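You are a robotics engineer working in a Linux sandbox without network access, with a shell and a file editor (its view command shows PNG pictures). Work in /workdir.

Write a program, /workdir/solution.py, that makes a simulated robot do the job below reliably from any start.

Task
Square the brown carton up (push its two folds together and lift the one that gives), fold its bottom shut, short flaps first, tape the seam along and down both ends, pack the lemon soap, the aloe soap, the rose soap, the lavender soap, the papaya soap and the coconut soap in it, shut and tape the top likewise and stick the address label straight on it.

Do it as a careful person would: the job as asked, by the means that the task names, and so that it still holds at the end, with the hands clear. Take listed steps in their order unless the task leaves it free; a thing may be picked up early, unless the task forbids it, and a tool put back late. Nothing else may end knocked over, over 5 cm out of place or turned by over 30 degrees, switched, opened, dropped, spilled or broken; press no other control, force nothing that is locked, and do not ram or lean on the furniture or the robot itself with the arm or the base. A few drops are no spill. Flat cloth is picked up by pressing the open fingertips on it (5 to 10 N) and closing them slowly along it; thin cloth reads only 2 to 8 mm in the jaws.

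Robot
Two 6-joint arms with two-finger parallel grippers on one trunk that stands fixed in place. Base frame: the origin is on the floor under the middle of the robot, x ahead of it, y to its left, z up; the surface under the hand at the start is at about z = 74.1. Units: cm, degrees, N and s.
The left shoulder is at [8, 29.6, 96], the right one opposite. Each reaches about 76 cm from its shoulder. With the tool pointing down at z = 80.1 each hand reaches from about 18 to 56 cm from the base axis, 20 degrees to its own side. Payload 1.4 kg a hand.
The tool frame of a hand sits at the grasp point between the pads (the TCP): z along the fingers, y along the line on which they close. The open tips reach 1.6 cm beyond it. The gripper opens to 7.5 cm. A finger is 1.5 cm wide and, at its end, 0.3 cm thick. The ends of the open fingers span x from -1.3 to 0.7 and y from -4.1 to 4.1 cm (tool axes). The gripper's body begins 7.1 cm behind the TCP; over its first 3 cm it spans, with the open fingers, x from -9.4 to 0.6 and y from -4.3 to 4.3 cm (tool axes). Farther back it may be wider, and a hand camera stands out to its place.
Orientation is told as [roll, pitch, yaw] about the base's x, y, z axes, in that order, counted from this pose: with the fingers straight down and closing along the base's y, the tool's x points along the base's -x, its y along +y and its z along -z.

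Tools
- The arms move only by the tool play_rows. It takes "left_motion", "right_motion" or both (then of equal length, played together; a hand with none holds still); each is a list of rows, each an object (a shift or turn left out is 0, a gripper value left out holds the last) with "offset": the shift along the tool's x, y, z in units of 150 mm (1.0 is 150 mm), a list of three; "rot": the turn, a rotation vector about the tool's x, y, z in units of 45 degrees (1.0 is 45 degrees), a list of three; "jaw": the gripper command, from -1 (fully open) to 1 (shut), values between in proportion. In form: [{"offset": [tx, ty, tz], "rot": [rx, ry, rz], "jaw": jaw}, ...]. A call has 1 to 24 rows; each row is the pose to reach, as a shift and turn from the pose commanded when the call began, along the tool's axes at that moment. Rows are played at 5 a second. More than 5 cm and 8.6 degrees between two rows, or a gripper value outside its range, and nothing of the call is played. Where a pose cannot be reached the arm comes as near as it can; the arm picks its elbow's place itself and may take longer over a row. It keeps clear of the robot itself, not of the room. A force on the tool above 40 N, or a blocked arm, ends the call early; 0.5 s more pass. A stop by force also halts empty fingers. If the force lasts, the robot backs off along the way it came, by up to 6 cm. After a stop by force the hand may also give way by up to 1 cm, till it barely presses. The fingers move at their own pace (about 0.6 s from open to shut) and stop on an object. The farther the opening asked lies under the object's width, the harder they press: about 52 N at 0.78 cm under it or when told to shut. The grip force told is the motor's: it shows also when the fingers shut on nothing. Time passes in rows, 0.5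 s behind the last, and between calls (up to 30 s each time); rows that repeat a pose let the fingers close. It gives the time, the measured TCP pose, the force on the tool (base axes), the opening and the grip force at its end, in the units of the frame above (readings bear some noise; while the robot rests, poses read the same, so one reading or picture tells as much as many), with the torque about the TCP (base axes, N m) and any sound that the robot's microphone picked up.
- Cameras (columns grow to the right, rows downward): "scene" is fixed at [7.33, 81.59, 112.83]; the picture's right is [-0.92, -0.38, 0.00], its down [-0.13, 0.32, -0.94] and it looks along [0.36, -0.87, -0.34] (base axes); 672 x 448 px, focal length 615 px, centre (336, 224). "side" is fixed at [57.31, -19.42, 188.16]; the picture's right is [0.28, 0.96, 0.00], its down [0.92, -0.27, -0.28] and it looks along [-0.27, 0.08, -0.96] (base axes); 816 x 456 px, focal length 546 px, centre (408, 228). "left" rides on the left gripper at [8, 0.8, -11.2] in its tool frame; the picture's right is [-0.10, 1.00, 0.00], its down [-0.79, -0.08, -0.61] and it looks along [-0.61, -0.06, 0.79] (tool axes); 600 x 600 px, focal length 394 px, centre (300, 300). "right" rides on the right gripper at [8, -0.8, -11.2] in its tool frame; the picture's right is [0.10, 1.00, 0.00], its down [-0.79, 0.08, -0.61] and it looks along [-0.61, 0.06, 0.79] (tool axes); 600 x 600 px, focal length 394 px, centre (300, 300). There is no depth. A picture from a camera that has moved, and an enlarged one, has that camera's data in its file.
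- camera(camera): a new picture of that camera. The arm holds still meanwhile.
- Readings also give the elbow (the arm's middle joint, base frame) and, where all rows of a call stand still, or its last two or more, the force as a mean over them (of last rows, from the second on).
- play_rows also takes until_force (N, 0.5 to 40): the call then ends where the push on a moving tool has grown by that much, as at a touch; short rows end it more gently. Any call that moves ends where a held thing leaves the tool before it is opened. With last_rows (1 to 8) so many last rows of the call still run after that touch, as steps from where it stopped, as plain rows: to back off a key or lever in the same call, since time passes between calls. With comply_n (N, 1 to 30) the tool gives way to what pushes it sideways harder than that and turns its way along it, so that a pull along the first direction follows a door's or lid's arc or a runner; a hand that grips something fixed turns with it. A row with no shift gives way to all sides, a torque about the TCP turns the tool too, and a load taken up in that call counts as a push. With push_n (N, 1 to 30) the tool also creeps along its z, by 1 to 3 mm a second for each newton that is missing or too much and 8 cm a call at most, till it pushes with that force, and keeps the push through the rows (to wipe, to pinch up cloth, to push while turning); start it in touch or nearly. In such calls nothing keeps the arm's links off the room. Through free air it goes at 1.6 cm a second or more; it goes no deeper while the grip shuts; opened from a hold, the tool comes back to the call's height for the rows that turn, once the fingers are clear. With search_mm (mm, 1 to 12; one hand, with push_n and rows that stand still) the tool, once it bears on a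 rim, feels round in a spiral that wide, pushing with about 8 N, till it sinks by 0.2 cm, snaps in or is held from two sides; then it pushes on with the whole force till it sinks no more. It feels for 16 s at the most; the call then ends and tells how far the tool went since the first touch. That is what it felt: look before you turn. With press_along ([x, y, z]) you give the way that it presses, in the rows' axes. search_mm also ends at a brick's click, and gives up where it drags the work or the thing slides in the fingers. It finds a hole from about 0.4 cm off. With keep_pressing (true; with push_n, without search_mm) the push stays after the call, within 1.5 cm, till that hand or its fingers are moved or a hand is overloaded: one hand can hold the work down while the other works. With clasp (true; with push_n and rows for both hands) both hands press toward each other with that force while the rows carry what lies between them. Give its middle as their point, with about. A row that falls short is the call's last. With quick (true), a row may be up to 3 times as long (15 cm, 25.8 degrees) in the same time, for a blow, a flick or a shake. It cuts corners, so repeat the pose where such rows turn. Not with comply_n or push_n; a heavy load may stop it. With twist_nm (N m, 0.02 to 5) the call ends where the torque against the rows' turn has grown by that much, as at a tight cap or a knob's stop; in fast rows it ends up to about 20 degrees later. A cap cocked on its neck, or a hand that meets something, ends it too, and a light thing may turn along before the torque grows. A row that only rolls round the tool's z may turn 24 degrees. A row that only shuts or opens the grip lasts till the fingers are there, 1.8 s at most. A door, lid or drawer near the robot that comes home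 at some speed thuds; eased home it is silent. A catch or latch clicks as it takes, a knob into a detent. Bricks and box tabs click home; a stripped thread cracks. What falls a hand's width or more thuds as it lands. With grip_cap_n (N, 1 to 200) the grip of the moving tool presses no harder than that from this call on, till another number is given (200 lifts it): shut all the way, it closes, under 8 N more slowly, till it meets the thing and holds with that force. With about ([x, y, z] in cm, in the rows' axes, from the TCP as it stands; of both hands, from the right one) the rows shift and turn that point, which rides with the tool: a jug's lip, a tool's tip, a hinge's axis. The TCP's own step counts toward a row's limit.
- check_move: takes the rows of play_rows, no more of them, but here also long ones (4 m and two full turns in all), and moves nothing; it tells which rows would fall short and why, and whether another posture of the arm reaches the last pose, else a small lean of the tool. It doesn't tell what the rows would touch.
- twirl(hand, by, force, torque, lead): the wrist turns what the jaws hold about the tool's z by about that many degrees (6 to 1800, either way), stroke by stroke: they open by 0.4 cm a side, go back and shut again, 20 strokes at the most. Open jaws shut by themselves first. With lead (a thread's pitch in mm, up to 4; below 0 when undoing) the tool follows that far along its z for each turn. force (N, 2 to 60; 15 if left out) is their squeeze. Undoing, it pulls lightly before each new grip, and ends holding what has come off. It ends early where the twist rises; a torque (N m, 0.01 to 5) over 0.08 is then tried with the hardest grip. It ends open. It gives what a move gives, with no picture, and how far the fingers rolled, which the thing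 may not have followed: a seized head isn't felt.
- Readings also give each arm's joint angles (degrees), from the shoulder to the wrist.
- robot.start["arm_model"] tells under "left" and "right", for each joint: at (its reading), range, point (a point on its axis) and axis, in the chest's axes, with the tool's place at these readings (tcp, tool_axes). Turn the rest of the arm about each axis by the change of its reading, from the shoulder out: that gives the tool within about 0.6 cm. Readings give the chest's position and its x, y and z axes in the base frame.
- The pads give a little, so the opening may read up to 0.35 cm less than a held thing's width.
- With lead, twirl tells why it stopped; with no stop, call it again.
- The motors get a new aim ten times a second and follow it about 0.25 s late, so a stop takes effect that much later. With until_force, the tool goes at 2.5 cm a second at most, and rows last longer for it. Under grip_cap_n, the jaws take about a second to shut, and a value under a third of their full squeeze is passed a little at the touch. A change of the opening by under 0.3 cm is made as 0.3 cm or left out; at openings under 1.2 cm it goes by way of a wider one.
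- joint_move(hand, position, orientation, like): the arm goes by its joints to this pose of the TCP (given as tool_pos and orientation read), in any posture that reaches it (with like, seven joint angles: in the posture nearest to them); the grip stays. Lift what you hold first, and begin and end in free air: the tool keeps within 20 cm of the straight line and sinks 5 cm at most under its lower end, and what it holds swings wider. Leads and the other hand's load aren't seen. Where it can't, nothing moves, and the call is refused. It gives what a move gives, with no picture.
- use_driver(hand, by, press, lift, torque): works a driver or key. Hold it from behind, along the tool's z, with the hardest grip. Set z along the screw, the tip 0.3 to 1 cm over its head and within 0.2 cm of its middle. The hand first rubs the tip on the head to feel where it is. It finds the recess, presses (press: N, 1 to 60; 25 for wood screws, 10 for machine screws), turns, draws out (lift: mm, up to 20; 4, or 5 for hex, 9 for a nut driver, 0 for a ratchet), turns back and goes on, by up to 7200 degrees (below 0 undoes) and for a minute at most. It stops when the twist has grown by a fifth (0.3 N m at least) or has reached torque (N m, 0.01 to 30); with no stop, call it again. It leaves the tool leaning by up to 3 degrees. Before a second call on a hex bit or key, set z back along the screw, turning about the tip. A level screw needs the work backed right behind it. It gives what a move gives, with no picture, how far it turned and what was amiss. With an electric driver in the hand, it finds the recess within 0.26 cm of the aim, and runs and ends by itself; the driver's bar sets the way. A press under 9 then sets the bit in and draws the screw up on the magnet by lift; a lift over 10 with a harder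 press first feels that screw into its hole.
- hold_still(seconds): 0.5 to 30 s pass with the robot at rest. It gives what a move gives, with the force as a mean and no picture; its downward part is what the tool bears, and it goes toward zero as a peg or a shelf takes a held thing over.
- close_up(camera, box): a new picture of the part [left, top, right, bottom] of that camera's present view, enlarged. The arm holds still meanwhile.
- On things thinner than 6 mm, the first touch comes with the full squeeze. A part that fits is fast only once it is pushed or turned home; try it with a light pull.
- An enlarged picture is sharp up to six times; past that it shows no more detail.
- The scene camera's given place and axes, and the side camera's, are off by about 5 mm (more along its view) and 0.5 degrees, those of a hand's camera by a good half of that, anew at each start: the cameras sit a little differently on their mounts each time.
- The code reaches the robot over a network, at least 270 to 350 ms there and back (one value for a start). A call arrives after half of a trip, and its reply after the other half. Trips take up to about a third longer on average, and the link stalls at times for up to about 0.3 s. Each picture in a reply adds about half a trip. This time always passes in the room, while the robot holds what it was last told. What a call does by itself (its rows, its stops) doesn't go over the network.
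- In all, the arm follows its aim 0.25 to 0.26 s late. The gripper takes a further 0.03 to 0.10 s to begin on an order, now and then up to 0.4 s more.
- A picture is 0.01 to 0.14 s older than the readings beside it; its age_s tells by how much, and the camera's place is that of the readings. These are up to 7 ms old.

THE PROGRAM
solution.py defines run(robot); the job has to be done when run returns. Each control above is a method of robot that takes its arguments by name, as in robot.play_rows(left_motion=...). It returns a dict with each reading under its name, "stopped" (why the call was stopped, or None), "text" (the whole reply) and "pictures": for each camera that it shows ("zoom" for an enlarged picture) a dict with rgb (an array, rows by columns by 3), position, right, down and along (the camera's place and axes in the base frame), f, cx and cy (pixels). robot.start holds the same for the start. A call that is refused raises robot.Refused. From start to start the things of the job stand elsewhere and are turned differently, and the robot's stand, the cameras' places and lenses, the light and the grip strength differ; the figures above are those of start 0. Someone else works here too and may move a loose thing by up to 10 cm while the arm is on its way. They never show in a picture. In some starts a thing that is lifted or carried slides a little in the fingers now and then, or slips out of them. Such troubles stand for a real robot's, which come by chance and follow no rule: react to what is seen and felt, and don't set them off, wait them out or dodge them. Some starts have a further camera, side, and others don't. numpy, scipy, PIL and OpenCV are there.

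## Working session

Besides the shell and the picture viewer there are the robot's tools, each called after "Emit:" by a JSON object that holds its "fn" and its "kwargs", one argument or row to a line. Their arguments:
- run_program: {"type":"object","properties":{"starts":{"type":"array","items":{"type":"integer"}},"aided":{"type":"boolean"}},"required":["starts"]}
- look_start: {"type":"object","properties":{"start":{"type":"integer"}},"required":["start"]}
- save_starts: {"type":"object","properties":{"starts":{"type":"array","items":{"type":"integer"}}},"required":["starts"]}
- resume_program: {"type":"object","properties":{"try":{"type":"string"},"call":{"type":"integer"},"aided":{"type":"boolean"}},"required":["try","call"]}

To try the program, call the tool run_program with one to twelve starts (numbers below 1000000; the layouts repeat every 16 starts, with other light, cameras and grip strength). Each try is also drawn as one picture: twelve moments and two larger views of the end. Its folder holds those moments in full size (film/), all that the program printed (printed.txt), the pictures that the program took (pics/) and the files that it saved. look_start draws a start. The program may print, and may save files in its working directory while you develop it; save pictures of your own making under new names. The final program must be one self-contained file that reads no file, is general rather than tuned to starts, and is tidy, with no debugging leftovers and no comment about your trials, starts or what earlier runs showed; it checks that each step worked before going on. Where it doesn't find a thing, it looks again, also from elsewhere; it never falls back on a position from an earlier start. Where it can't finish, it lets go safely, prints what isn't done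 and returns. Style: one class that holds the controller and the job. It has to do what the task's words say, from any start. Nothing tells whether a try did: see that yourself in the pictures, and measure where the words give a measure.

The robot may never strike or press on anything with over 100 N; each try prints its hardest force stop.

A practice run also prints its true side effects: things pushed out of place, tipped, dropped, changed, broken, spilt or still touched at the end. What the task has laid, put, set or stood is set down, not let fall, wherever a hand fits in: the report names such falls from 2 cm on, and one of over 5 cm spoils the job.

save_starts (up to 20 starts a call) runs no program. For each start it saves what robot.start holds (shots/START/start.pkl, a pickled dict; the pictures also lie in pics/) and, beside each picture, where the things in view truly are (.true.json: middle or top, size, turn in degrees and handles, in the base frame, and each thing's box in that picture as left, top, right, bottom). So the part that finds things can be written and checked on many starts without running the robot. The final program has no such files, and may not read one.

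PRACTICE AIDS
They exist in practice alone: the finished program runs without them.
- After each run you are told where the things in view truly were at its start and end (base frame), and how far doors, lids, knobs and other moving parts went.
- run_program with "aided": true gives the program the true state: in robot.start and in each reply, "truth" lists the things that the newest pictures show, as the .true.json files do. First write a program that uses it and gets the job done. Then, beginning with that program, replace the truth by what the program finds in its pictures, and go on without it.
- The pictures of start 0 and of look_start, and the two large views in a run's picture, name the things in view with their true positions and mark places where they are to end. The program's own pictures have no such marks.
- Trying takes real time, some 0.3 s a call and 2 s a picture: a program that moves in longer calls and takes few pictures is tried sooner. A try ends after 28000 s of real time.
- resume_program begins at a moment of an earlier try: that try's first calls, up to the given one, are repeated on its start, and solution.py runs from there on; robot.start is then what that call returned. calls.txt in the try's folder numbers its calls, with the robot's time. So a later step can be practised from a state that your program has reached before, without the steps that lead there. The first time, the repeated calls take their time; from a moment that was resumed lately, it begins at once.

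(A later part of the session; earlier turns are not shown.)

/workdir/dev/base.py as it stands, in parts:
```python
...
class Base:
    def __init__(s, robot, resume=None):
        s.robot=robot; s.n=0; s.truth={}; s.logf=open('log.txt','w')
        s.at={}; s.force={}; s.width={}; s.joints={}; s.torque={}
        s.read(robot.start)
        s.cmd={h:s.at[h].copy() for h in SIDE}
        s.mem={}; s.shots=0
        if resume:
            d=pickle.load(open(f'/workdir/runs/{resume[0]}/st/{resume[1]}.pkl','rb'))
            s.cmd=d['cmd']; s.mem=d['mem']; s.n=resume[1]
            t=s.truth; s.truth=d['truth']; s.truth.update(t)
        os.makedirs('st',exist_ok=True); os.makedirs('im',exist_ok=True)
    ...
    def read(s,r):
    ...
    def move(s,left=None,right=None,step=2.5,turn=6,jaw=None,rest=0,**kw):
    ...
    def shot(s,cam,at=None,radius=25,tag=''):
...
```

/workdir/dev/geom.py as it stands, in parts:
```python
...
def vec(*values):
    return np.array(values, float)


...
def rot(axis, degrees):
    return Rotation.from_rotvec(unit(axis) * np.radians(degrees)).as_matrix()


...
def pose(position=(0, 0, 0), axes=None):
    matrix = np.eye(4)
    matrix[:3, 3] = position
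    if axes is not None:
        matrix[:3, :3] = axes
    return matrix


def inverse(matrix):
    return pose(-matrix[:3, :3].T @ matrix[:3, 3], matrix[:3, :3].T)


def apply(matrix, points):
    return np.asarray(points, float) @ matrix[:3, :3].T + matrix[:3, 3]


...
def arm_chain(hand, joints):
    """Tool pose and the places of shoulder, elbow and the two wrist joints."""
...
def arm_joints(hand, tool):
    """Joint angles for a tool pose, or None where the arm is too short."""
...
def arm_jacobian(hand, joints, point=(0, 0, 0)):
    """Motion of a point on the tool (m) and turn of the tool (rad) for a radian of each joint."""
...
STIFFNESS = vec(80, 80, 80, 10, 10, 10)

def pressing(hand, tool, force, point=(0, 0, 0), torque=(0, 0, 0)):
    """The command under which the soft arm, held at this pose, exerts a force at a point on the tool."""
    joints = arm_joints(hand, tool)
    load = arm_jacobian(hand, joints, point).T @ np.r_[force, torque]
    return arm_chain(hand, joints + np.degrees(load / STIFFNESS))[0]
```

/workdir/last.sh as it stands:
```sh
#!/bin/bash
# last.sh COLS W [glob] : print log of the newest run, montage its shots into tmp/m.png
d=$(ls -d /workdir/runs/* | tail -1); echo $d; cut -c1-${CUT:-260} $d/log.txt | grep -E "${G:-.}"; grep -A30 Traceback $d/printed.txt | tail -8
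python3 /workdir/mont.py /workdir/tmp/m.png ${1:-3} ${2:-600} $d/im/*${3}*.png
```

View /workdir/tmp/m.png

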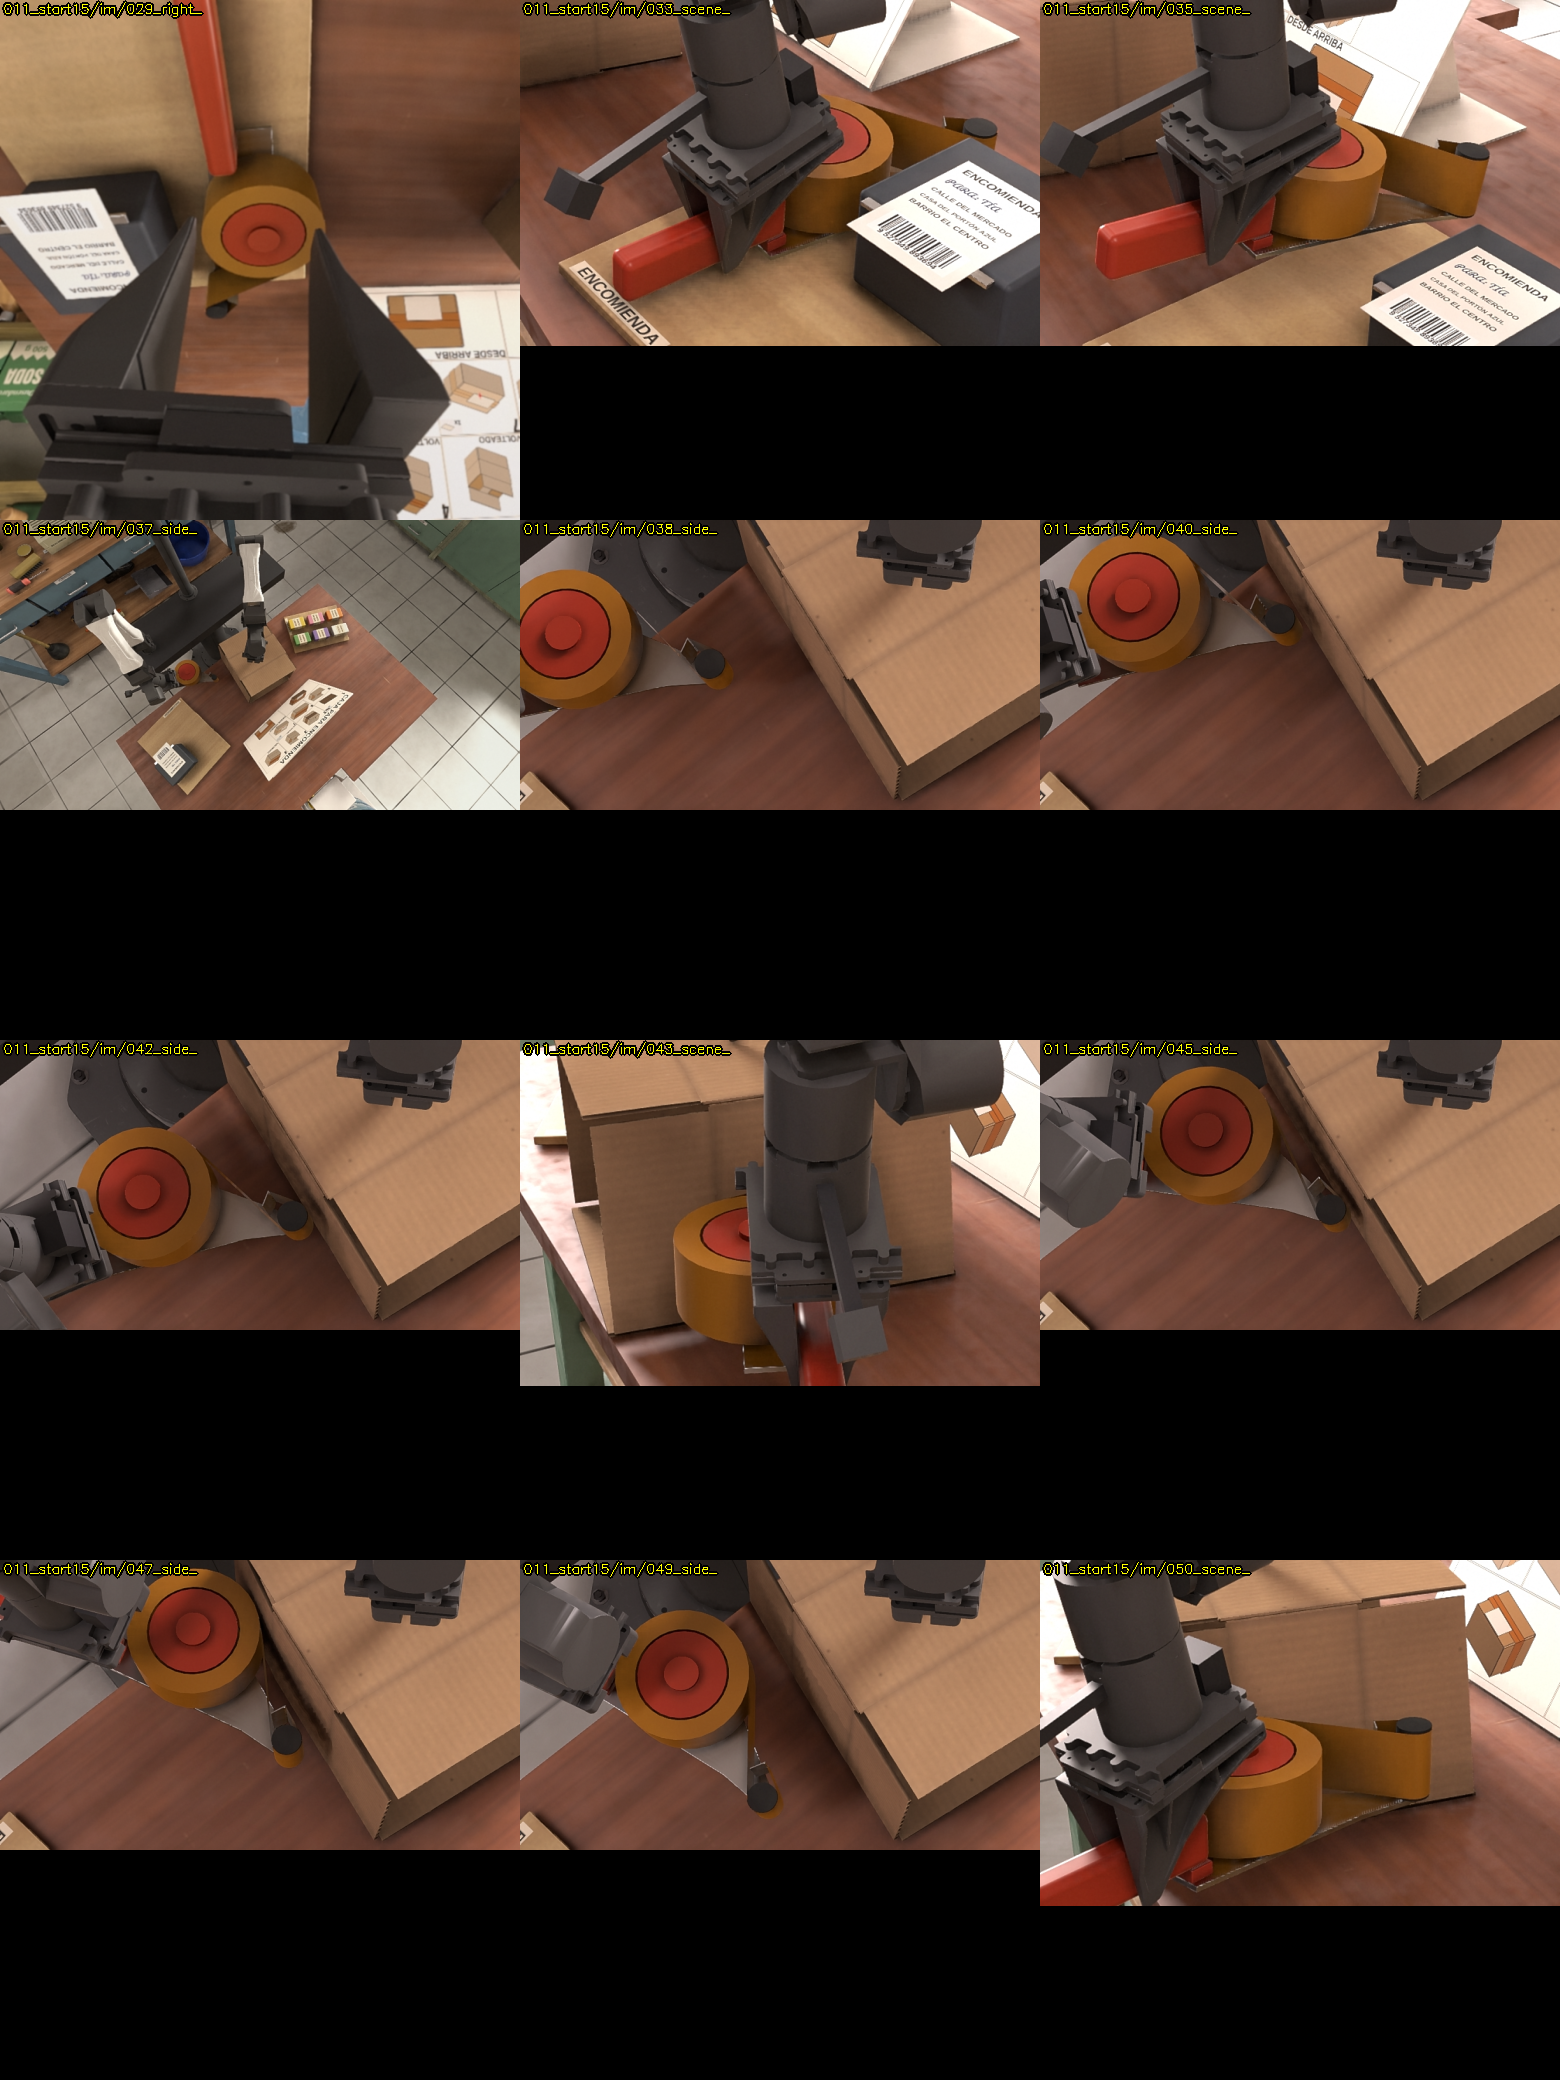

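```bash
cd /workdir; cat > mont.py <<'E'
import sys, cv2, numpy as np
def mont(files,out,cols,w):
    h=int(w*0.64); ims=[]
    for f in files:
        i=cv2.imread(f) if isinstance(f,str) else f
        i=cv2.resize(i,(int(i.shape[1]*h/i.shape[0]),h),interpolation=cv2.INTER_AREA)
        if isinstance(f,str):
            p=f.replace('.png','').split('/'); t=p[-3].replace('start','s')+' '+p[-1] if len(p)>2 else p[-1]
            cv2.putText(i,t,(3,13),0,0.42,(0,0,0),3); cv2.putText(i,t,(3,13),0,0.42,(0,255,255),1)
        ims.append(i)
    W=cols*w; rows=[[]]
    for i in ims:
        if sum(j.shape[1] for j in rows[-1])+i.shape[1]>W*1.08: rows.append([])
        rows[-1].append(i)
    rows=[np.hstack(r) for r in rows if r]; W=max(r.shape[1] for r in rows)
    cv2.imwrite(out,np.vstack([np.pad(r,((0,2),(0,W-r.shape[1]),(0,0))) for r in rows]))
if __name__=='__main__':
    mont(sys.argv[4:],sys.argv[1],int(sys.argv[2]),int(sys.argv[3]))
E
cd dev; python3 - <<'E'
s=open('geom.py').read()
i=s.index('def pressing')
s=s[:i]+'''def pressing(hand, tool, *loads):
    """The command under which the soft arm, held at this pose, exerts forces at points on the tool."""
    joints = arm_joints(hand, tool)
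    if joints is None:
        return tool
    torque = sum(arm_jacobian(hand, joints, point)[:3].T @ force for force, point in zip(loads[::2], loads[1::2]))
    return arm_chain(hand, joints + np.degrees(torque / STIFFNESS))[0]
'''
open('geom.py','w').write(s)
s=open('base.py').read()
s=s.replace("        s.mem={}; s.shots=0\n","        s.mem={'cams':{c:{k:(v if k!='rgb' else v.shape) for k,v in p.items()} for c,p in robot.start.get('pictures',{}).items()}}\n")
open('base.py','w').write(s)
E
cat > exp.py <<'E'
from base import *
TIP=vec(-0.3,0,1.6); ROLLER=vec(23.3,-3.25,0); COM=vec(11.5,1.5,0)
def run(robot):
    s=Base(robot,('011_start15',38))
    zt=s.mem['zt']; H=s.mem['H']
    F=pose((42.3,1.6,zt),rot(Z,-9))
    def gun(p,phi,f=0,drag=0):
        A=F[:3,:3]@rot(X,-4)@rot(Z,90-phi); T=pose(apply(F,p)-A@ROLLER,A)@H
        return pressing('right',T,f*F[:3,1]+drag*F[:3,0],apply(inverse(H),ROLLER),4.3*Z,apply(inverse(H),COM))
    mid=apply(F,(0,-12,10))
    y=-11.7
    s.move(right=gun((-4,y,10),10,4),step=.7,rest=2)
    s.shot('side',mid,8)
    s.move(right=gun((4,y,10),10,4),step=.7,rest=2)
    s.shot('side',mid,8)
    s.move(right=gun((4,y,10),10,4,3),step=.7,rest=2)
    s.move(right=gun((4,y,10),35,4,3),step=.7,rest=2)
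    s.shot('side',mid,8);s.shot('scene',mid,8)
    s.move(right=gun((4,y,10),47,4,3),step=.7,rest=2)
    s.shot('side',mid,8)
    s.move(right=gun((7,y,10),47,4,3),step=.7,rest=2)
    s.shot('side',mid,8);s.shot('scene',mid,8)
    s.move(right=gun((7,-17,10),47,0),step=.7,rest=2)
    s.shot('side',mid,8);s.shot('scene',mid,8)
E
```

```text
(no output)
```

Emit:
{"fn": "resume_program", "kwargs": {
  "try": "011_start15",
  "call": 38,
  "aided": true
}}

```text
start 15: the program ran to its end; ended at 126 s after 16 calls; force stops 0; side effects: pc gun is still touched; soap carton back is still touched; picture: runs/012_start15/film.png
truly, at the start (base frame, cm): brown carton middle [44.2, 7.4, 75.4], turned -94.0 degrees; lemon soap middle [38.8, 31.3, 77.6], turned -26.0 degrees; brown carton inside top [39.7, 7.6, 83.5], turned -94.0 degrees; aloe soap middle [46.4, 27.6, 77.6], turned -26.0 degrees; rose soap middle [43.1, 40.0, 77.6], turned -26.0 degrees; lavender soap middle [50.7, 36.2, 77.6], turned -26.0 degrees; papaya soap middle [47.4, 48.6, 77.6], turned -26.0 degrees; coconut soap middle [55.0, 44.8, 77.6], turned -26.0 degrees; address label middle [50.4, -50.9, 83.8], turned -83.0 degrees; brown carton back bottom flap middle [34.1, -8.0, 76.3], turned to 0.0 degrees (shut 90.0, open 0.0); brown carton right bottom flap middle [34.3, -11.1, 75.6], turned to -0.0 degrees (shut 90.0, open 0.0); brown carton front bottom flap middle [35.0, 7.9, 75.4], turned to 0.0 degrees (shut 90.0, open 0.0); brown carton left bottom flap middle [35.6, 10.9, 76.0], turned to 0.0 degrees (shut 90.0, open 0.0); soap board middle [46.7, 37.6, 75.7], turned -26.0 degrees; brown carton back wall middle [43.2, -8.6, 76.3], turned to 178.0 degrees (shut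 90.0, open 0.0); brown carton right wall middle [43.0, -11.6, 75.6], turned to 2.0 degrees (shut 90.0, open 0.0)
truly, at the end (base frame, cm): brown carton middle [42.3, 1.5, 75.4], turned -99.0 degrees; lemon soap middle [38.8, 31.3, 77.6], turned -26.0 degrees; aloe soap middle [46.6, 27.6, 77.6], turned -26.0 degrees; lavender soap middle [50.7, 36.2, 77.6], turned -26.0 degrees; papaya soap middle [47.4, 48.6, 77.6], turned -26.0 degrees; coconut soap middle [55.0, 44.8, 77.6], turned -26.0 degrees; address label middle [50.4, -50.9, 83.8], turned -83.0 degrees; brown carton back wall middle [42.9, 5.9, 91.1], turned to 74.0 degrees (shut 90.0, open 0.0); brown carton back bottom flap middle [33.9, 7.3, 91.1], turned to 0.0 degrees (shut 90.0, open 0.0); brown carton back top flap middle [52.0, 4.5, 91.1], turned to 0.0 degrees (shut 90.0, open 0.0); red tape gun middle [32.4, -20.3, 85.6], turned 31.0 degrees; brown carton left wall middle [44.3, 14.8, 83.2], turned to 106.1 degrees (shut 90.0, open 0.0); brown carton left bottom flap middle [35.7, 16.1, 83.2], turned to 0.0 degrees (shut 90.0, open 0.0); brown carton left top flap middle [52.9, 13.4, 83.2], turned to 0.8 degrees (shut 90.0, open 0.0); brown carton right wall middle [40.9, -7.3, 83.3], turned to 106.1 degrees (shut 90.0, open 0.0); brown carton right bottom flap middle [32.3, -5.9, 83.3], turned to 0.8 degrees (shut 90.0, open 0.0)
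truly, parts that move: brown carton back bottom flap turns from 90 (shut) to 0 (open) degrees: 0 at the start, 0 to 0 on the way, 0 at the end; brown carton right bottom flap turns from 90 (shut) to 0 (open) degrees: -0 at the start, -0 to 0.8 on the way, 0.8 at the end; brown carton front bottom flap turns from 90 (shut) to 0 (open) degrees: 0 at the start, 0 to 0 on the way, 0 at the end; brown carton left bottom flap turns from 90 (shut) to 0 (open) degrees: 0 at the start, 0 to 0 on the way, 0 at the end; brown carton back wall turns from 90 (shut) to 0 (open) degrees: 178 at the start, 73.8 to 178 on the way, 74 at the end; brown carton right wall turns from 90 (shut) to 0 (open) degrees: 2 at the start, 2 to 106.2 on the way, 106.1 at the end; brown carton right top flap turns from 90 (shut) to 0 (open) degrees: -0 at the start, -0 to -0 on the way, -0 at the end; brown carton left wall turns from 90 (shut) to 0 (open) degrees: 93.2 at the start, 93.2 to 106.2 on the way, 106.1 at the end
```

```bash
cd /workdir; CUT=130 ./last.sh 3 500
```

```text
/workdir/runs/012_start15
#39 t=102.5  | R [ 26.5 -28.   85.9] e[-1.4 -1.5 -0.9] a5.2 F[-0.6 -1.6 -4.5] w2.18
#40 shot side : C[42.3, 1.6, 75.4] yaw-99.0 tilt0 G[27.3, -20.7, 86.5] yaw69.0 tilt1 kbf=0 ktf=0 kw=83.2 lbf=0 ltf=0.8 lw=96.8 rbf
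#41 t=106.7  | R [ 34.6 -29.1  86.2] e[-1.2 -1.4 -0.7] a4.7 F[-1.9 -1.2 -3.6] w2.18
#42 shot side : C[42.3, 1.6, 75.4] yaw-99.0 tilt0 G[35.3, -21.6, 86.8] yaw70.0 tilt0 kbf=0 ktf=0 kw=81.7 lbf=0 ltf=0.8 lw=98.3 rbf
#43 t=109.2  | R [ 36.4 -29.1  86.7] e[-1.5 -1.  -0.9] a4.5 F[-1.4 -0.2 -4.2] w2.18
#44 t=113.2  | R [ 30.  -22.7  86.6] e[-1.5 -1.5 -1. ] a5.7 F[ 1.2 -0.8 -3.9] w2.18
#45 shot side : C[42.3, 1.6, 75.4] yaw-99.0 tilt0 G[33.7, -16.6, 87.5] yaw45.0 tilt4 kbf=0 ktf=0 kw=81.6 lbf=0 ltf=0.8 lw=98.4 rbf
#46 shot scene : C[42.3, 1.6, 75.4] yaw-99.0 tilt0 G[33.7, -16.6, 87.5] yaw45.0 tilt4 kbf=0 ktf=0 kw=81.6 lbf=0 ltf=0.8 lw=98.4 rb
#47 t=117.1  | R [ 27.2 -19.3  86.5] e[-1.8 -2.6 -1.1] a8.0 F[-0.3 -3.8 -2.2] w2.18
#48 shot side : C[42.3, 1.5, 75.4] yaw-99.0 tilt0 G[32.3, -14.3, 87.1] yaw32.0 tilt4 kbf=0 ktf=0 kw=74.2 lbf=0 ltf=0.8 lw=105.8 rb
#49 t=119.8  | R [ 28.8 -19.9  86. ] e[-3.3 -2.6 -1.7] a9.4 F[-3.1 -4.5 -2.9] w2.18
#50 shot side : C[42.3, 1.5, 75.4] yaw-99.0 tilt0 G[33.8, -14.8, 86.4] yaw33.0 tilt2 kbf=0 ktf=0 kw=73.8 lbf=0 ltf=0.8 lw=106.2 rb
#51 shot scene : C[42.3, 1.5, 75.4] yaw-99.0 tilt0 G[33.8, -14.8, 86.4] yaw33.0 tilt2 kbf=0 ktf=0 kw=73.8 lbf=0 ltf=0.8 lw=106.2 r
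#52 t=124.7  | R [ 27.2 -25.6  85.5] e[-1.2 -0.6 -0.8] a4.0 F[ 0.6  0.3 -4.1] w2.18
#53 shot side : C[42.3, 1.5, 75.4] yaw-99.0 tilt0 G[32.4, -20.3, 85.6] yaw31.0 tilt3 kbf=0 ktf=0 kw=74 lbf=0 ltf=0.8 lw=106.1 rbf=
#54 shot scene : C[42.3, 1.5, 75.4] yaw-99.0 tilt0 G[32.4, -20.3, 85.6] yaw31.0 tilt3 kbf=0 ktf=0 kw=74 lbf=0 ltf=0.8 lw=106.1 rbf
```

View /workdir/tmp/m.png

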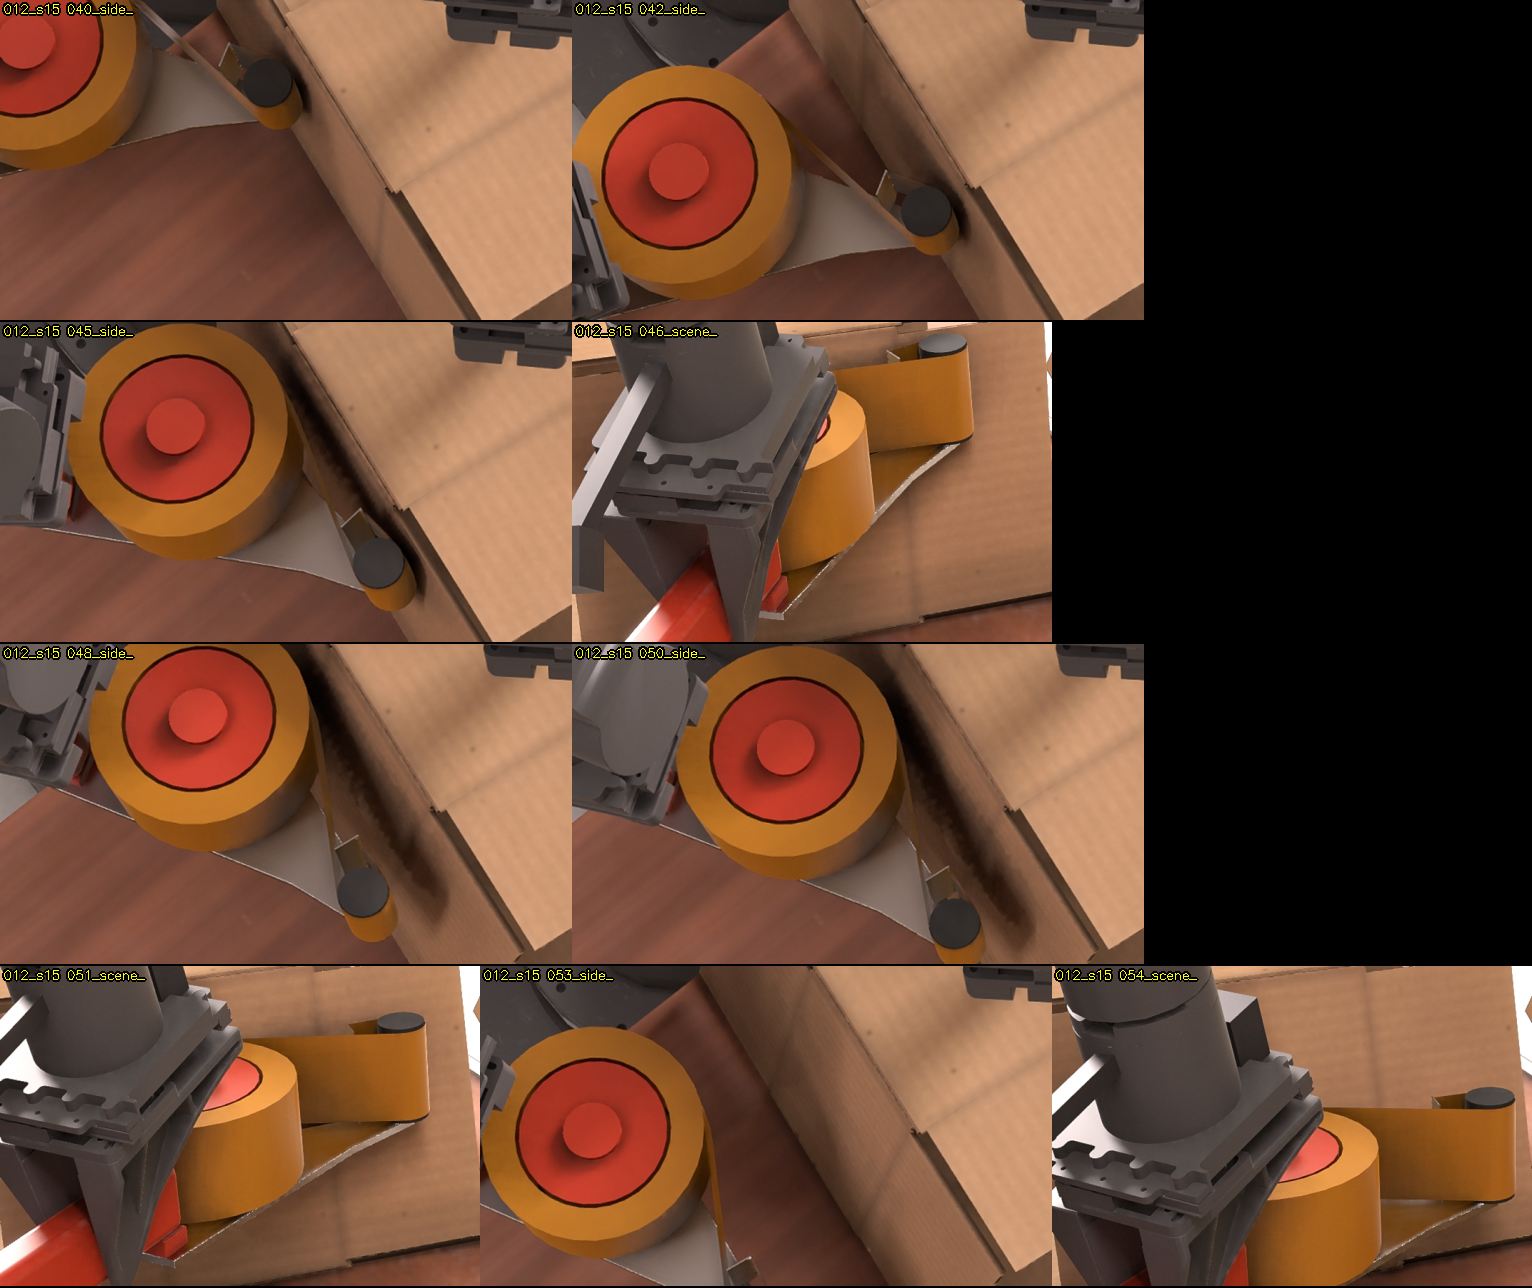

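```bash
cd /workdir && ls -la && cat dev/geom.py && cat dev/base.py
```

```text
total 48
drwxr-xr-x  8 agent agent 4096 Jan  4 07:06 .
drwxr-xr-x 22 root  root  4096 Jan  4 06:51 ..
drwxr-xr-x  2 agent agent 4096 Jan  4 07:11 dev
-rwxr-xr-x  1 agent agent  323 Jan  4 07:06 last.sh
-rw-r--r--  1 agent agent  909 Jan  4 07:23 mont.py
drwxr-xr-x  2 agent agent 4096 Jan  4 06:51 pics
drwxr-xr-x 13 agent agent 4096 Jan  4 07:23 runs
drwxr-xr-x 18 agent agent 4096 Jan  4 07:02 shots
-rw-r--r--  1 agent agent  198 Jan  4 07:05 solution.py
drwxr-xr-x  3 agent agent 4096 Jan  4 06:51 start0
drwxr-xr-x  2 agent agent 4096 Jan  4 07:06 tmp
import numpy as np
from scipy.spatial.transform import Rotation

X, Y, Z = np.eye(3)
SIDE = {"left": 1.0, "right": -1.0}
DOWNWARD = np.diag([-1.0, 1.0, -1.0])
JOINT_RANGE = np.array([[-148, 173], [-88, 118], [2, 175], [-88, 88], [2, 178], [-118, 118]], float)


def vec(*values):
    return np.array(values, float)


def unit(v):
    v = np.asarray(v, float)
    return v / np.linalg.norm(v)


def sind(a):
    return np.sin(np.radians(a))


def cosd(a):
    return np.cos(np.radians(a))


def atan2d(y, x):
    return np.degrees(np.arctan2(y, x))


def wrap(angle, period=360.0):
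    return (angle + period / 2) % period - period / 2


def rot(axis, degrees):
    return Rotation.from_rotvec(unit(axis) * np.radians(degrees)).as_matrix()


def rotvec(matrix):
    return np.degrees(Rotation.from_matrix(matrix).as_rotvec())


def from_rotvec(degrees):
    return Rotation.from_rotvec(np.radians(degrees)).as_matrix()


def pose(position=(0, 0, 0), axes=None):
    matrix = np.eye(4)
    matrix[:3, 3] = position
    if axes is not None:
        matrix[:3, :3] = axes
    return matrix


def inverse(matrix):
    return pose(-matrix[:3, :3].T @ matrix[:3, 3], matrix[:3, :3].T)


def apply(matrix, points):
    return np.asarray(points, float) @ matrix[:3, :3].T + matrix[:3, 3]


def shifted(matrix, shift):
    return pose(matrix[:3, 3] + shift, matrix[:3, :3])


def turn_about(point, axis, degrees):
    axes = rot(axis, degrees)
    return pose(np.asarray(point, float) - axes @ point, axes)


def blend(a, b, share):
    turn = from_rotvec(share * rotvec(a[:3, :3].T @ b[:3, :3]))
    return pose(a[:3, 3] + share * (b[:3, 3] - a[:3, 3]), a[:3, :3] @ turn)


def apart(a, b):
    """Distance and angle between two poses."""
    return np.linalg.norm(a[:3, 3] - b[:3, 3]), np.linalg.norm(rotvec(a[:3, :3].T @ b[:3, :3]))


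def tool_axes(azimuth=0.0, lean=0.0, spin=0.0):
    """Fingers leaning out of straight down toward an azimuth, then spun about themselves."""
    return rot(Z, azimuth) @ rot(Y, -lean) @ rot(Z, spin) @ DOWNWARD


def arm_chain(hand, joints):
    """Tool pose and the places of shoulder, elbow and the two wrist joints."""
    side = SIDE[hand]
    q1, q2, q3, q4, q5, q6 = joints
    swing = rot(Z, -side * q1)

    def along(angle):
        return swing @ vec(sind(angle), 0, cosd(angle))

    shoulder = vec(6, 30 * side, 96) + 2 * swing[:, 0]
    elbow = shoulder + 26.4 * along(q2)
    wrist = elbow + 25.22 * along(q2 + q3 - 13.76)
    knuckle = wrist + 7.4 * along(q2 + q3 + q4)
    axes = swing @ rot(Y, q2 + q3 + q4 - 180) @ rot(X, side * (q5 - 90)) @ rot(Z, side * q6) @ DOWNWARD
    return pose(knuckle + axes @ vec(4.4, 0, 16.63), axes), np.array([shoulder, elbow, wrist, knuckle])


def arm_joints(hand, tool):
    """Joint angles for a tool pose, or None where the arm is too short."""
    side = SIDE[hand]
    knuckle = apply(tool, (-4.4, 0, -16.63)) - vec(6, 30 * side, 96)
    azimuth = atan2d(knuckle[1], knuckle[0])
    local = rot(Z, -azimuth) @ tool[:3, :3] @ DOWNWARD
    pitch = atan2d(local[0, 2], local[2, 2])
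    roll = -np.degrees(np.arcsin(np.clip(local[1, 2], -1, 1)))
    spin = atan2d(local[1, 0], local[1, 1])
    out = np.hypot(knuckle[0], knuckle[1]) - 2 + 7.4 * sind(pitch)
    up = knuckle[2] + 7.4 * cosd(pitch)
    bend = (out**2 + up**2 - 26.4**2 - 25.22**2) / (2 * 26.4 * 25.22)
    if abs(bend) > 1:
        return None
    bend = np.degrees(np.arccos(bend))
    q2 = atan2d(out, up) - atan2d(25.22 * sind(bend), 26.4 + 25.22 * cosd(bend))
    q3 = bend + 13.76
    return vec(-side * azimuth, q2, q3, wrap(pitch + 180 - q2 - q3), 90 + side * roll, side * spin)


def joint_margin(hand, tool):
    """Degrees left to the nearest joint stop; below zero the pose is out of reach."""
    joints = arm_joints(hand, tool)
    if joints is None:
        return -90.0
    return min((joints - JOINT_RANGE[:, 0]).min(), (JOINT_RANGE[:, 1] - joints).min(), (joints[2] - 25) / 2)


def arm_jacobian(hand, joints, point=(0, 0, 0)):
    """Motion of a point on the tool (m) and turn of the tool (rad) for a radian of each joint."""
    here = arm_chain(hand, joints)[0]
    columns = []
    for nudge in np.eye(6) * 0.01:
        there = arm_chain(hand, joints + nudge)[0]
        shift = (apply(there, point) - apply(here, point)) / 100
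        turn = np.radians(rotvec(there[:3, :3] @ here[:3, :3].T))
        columns.append(np.r_[shift, turn] / np.radians(0.01))
    return np.array(columns).T


STIFFNESS = vec(80, 80, 80, 10, 10, 10)


def pressing(hand, tool, *loads):
    """The command under which the soft arm, held at this pose, exerts forces at points on the tool."""
    joints = arm_joints(hand, tool)
    if joints is None:
        return tool
    torque = sum(arm_jacobian(hand, joints, point)[:3].T @ force for force, point in zip(loads[::2], loads[1::2]))
    return arm_chain(hand, joints + np.degrees(torque / STIFFNESS))[0]
import sys, os, pickle, json, time
import numpy as np, cv2
from geom import *
np.set_printoptions(precision=1, suppress=True, linewidth=200)

class Base:
    def __init__(s, robot, resume=None):
        s.robot=robot; s.n=0; s.truth={}; s.logf=open('log.txt','w')
        s.at={}; s.force={}; s.width={}; s.joints={}; s.torque={}
        s.read(robot.start)
        s.cmd={h:s.at[h].copy() for h in SIDE}
        s.mem={'cams':{c:{k:(v if k!='rgb' else v.shape) for k,v in p.items()} for c,p in robot.start.get('pictures',{}).items()}}
        if resume:
            d=pickle.load(open(f'/workdir/runs/{resume[0]}/st/{resume[1]}.pkl','rb'))
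            s.cmd=d['cmd']; s.mem=d['mem']; s.n=resume[1]
            t=s.truth; s.truth=d['truth']; s.truth.update(t)
        os.makedirs('st',exist_ok=True); os.makedirs('im',exist_ok=True)
    def log(s,*a):
        print(*a,file=s.logf,flush=True)
    def read(s,r):
        for h in SIDE:
            if h+'_tool_pos' in r:
                s.at[h]=pose(r[h+'_tool_pos'],Rotation.from_euler('xyz',r[h+'_orientation'],degrees=True).as_matrix()@DOWNWARD)
                s.force[h]=np.array(r.get(h+'_mean force',r[h+'_ft_force']),float)
                s.torque[h]=np.array(r[h+'_torque'])
                s.width[h]=r[h+'_gripper_width']
                s.joints[h]=np.delete(np.array(r[h+'_joint angles']),2)
        s.fresh={}
        for t in r.get('truth') or []:
            s.truth[t['name']]=t; s.fresh[t['name']]=t
        s.last=r
    def call(s,name,**kw):
        r=getattr(s.robot,name)(**kw); s.n+=1; s.read(r)
        return r
    def save(s):
        pickle.dump(dict(cmd=s.cmd,mem=s.mem,truth=s.truth,at=s.at,fresh=s.fresh,width=s.width),open(f'st/{s.n}.pkl','wb'))
    def report(s,r,hands,tag=''):
        extra=[l for l in r['text'].split('\n') if not l.startswith(('left_','right_','chest','clock','left joints','right joints','stops so'))]
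        o=f"#{s.n} t={r.get('clock')} {tag}"
        for h in hands:
            o+=f" | {h[0].upper()} {s.at[h][:3,3]} e{s.at[h][:3,3]-s.cmd[h][:3,3]} a{apart(s.at[h],s.cmd[h])[1]:.1f} F{s.force[h]} w{s.width[h]}"
        s.log(o,*extra)
    def carton(s):
        o=[]
        for n,t in s.fresh.items():
            if n=='brown carton': o.append(f"C{t['centre']} yaw{t['yaw']} tilt{t['tilt']}")
            elif 'now' in t: o.append(''.join(w[0] if w not in('back',) else 'k' for w in n.split()[2:])+f"={t['now']:g}")
            elif n=='red tape gun': o.append(f"G{t['centre']} yaw{t['yaw']} tilt{t['tilt']}")
        return ' '.join(sorted(o))
    def play(s,paths,jaw=None,tag='',**kw):
        n=len(next(iter(paths.values())))
        for h,p in paths.items():
            m=min(joint_margin(h,t) for t in p)
            if m<1: s.log('  !! margin',h,round(m,1),[arm_joints(h,t) for t in p if joint_margin(h,t)==m][0])
            if m<-0.5: raise RuntimeError('unreachable')
        for i in range(0,n,24):
            args={}
            for h,p in paths.items():
                inv=inverse(s.cmd[h]); rows=[]
                for t in p[i:i+24]:
                    d=inv@t
                    row={'offset':(d[:3,3]/15).tolist(),'rot':(rotvec(d[:3,:3])/45).tolist()}
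                    if jaw and h in jaw: row['jaw']=float(np.clip(1-2*jaw[h]/7.5,-1,1))
                    rows.append(row)
                args[h+'_motion']=rows
            r=s.call('play_rows',**args,**kw)
            if 'out of reach' in r['text'] and not r['stopped']: r['stopped']='reach'
            for h,p in paths.items():
                s.cmd[h]=s.at[h].copy() if (r['stopped'] or 'push_n' in kw or 'comply_n' in kw) else p[i:i+24][-1].copy()
            s.report(r,paths,tag); s.save()
            if r['stopped']: break
        return r
    def move(s,left=None,right=None,step=2.5,turn=6,jaw=None,rest=0,**kw):
        ways={h:([w] if isinstance(w,np.ndarray) and w.ndim==2 else list(w)) for h,w in (('left',left),('right',right)) if w is not None}
        n=max(len(w) for w in ways.values())
        ways={h:[s.cmd[h]]+w+[w[-1]]*(n-len(w)) for h,w in ways.items()}
        paths={h:[] for h in ways}
        for i in range(n):
            k=1
            for w in ways.values():
                d,a=apart(w[i],w[i+1]); k=max(k,int(np.ceil(d/step-1e-6)),int(np.ceil(a/turn-1e-6)))
            for h,w in ways.items(): paths[h]+=[blend(w[i],w[i+1],j/k) for j in range(1,k+1)]
        for h in paths: paths[h]+=[paths[h][-1]]*rest
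        return s.play(paths,jaw,**kw)
    def swing(s,left=None,right=None,jaw=None,**kw):
        ways={}
        for h,t in (('left',left),('right',right)):
            if t is None: continue
            a,b=arm_joints(h,s.cmd[h]),arm_joints(h,t)
            ways[h]=(a,b)
        for k in range(1,200):
            paths={h:[arm_chain(h,a+(b-a)*j/k)[0] for j in range(k+1)] for h,(a,b) in ways.items()}
            if all(apart(p[j],p[j+1])[0]<4 and apart(p[j],p[j+1])[1]<8 for p in paths.values() for j in range(k)): break
        return s.play({h:p[1:] for h,p in paths.items()},jaw,**kw)
    def grip(s,rows=4,**kw):
        jaw={h:kw.pop(h) for h in list(kw) if h in SIDE}
        return s.play({h:[s.cmd[h]]*rows for h in jaw},jaw,tag='grip',**kw)
    def sync(s,h,t=None):
        t=s.cmd[h] if t is None else t
        r=s.call('joint_move',hand=h,position=t[:3,3].tolist(),orientation=Rotation.from_matrix(t[:3,:3]@DOWNWARD).as_euler('xyz',degrees=True).tolist())
        s.cmd[h]=t.copy(); s.report(r,[h],'sync'); s.save()
    def wait(s,t):
        r=s.call('hold_still',seconds=t); s.report(r,SIDE,'wait'); s.save()
    def shot(s,cam,at=None,radius=25,tag=''):
        if at is None:
            p=s.call('camera',camera=cam)['pictures'][cam]
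            s.mem.setdefault('cams',{})[cam]={k:(v if k!='rgb' else v.shape) for k,v in p.items()}
        else:
            if cam not in s.mem.get('cams',{}) or cam in SIDE:
                if cam in s.robot.start.get('pictures',{}) and cam not in SIDE:
                    s.mem.setdefault('cams',{})[cam]={k:(v if k!='rgb' else v.shape) for k,v in s.robot.start['pictures'][cam].items()}
                else: s.shot(cam)
            c=s.mem['cams'][cam]; d=np.asarray(at)-c['position']; z=d@c['along']
            u=c['cx']+c['f']*(d@c['right'])/z; v=c['cy']+c['f']*(d@c['down'])/z
            H,W=c['rgb'][:2]; h=min(c['f']*radius/z,H/2); w=h*W/H
            u=np.clip(u,w,W-w); v=np.clip(v,h,H-h)
            p=s.call('close_up',camera=cam,box=[int(u-w),int(v-h),int(u+w),int(v+h)])['pictures']['zoom']
        name=f'im/{s.n:03d}_{cam}_{tag}'
        cv2.imwrite(name+'.png',p['rgb'][:,:,::-1])
        pickle.dump(dict(cam={k:v for k,v in p.items() if k!='rgb'},truth=s.fresh,at=dict(s.at),width=dict(s.width)),open(name+'.pkl','wb'))
        s.log(f'#{s.n} shot {cam} {tag}:',s.carton()); s.save()
        return p
```

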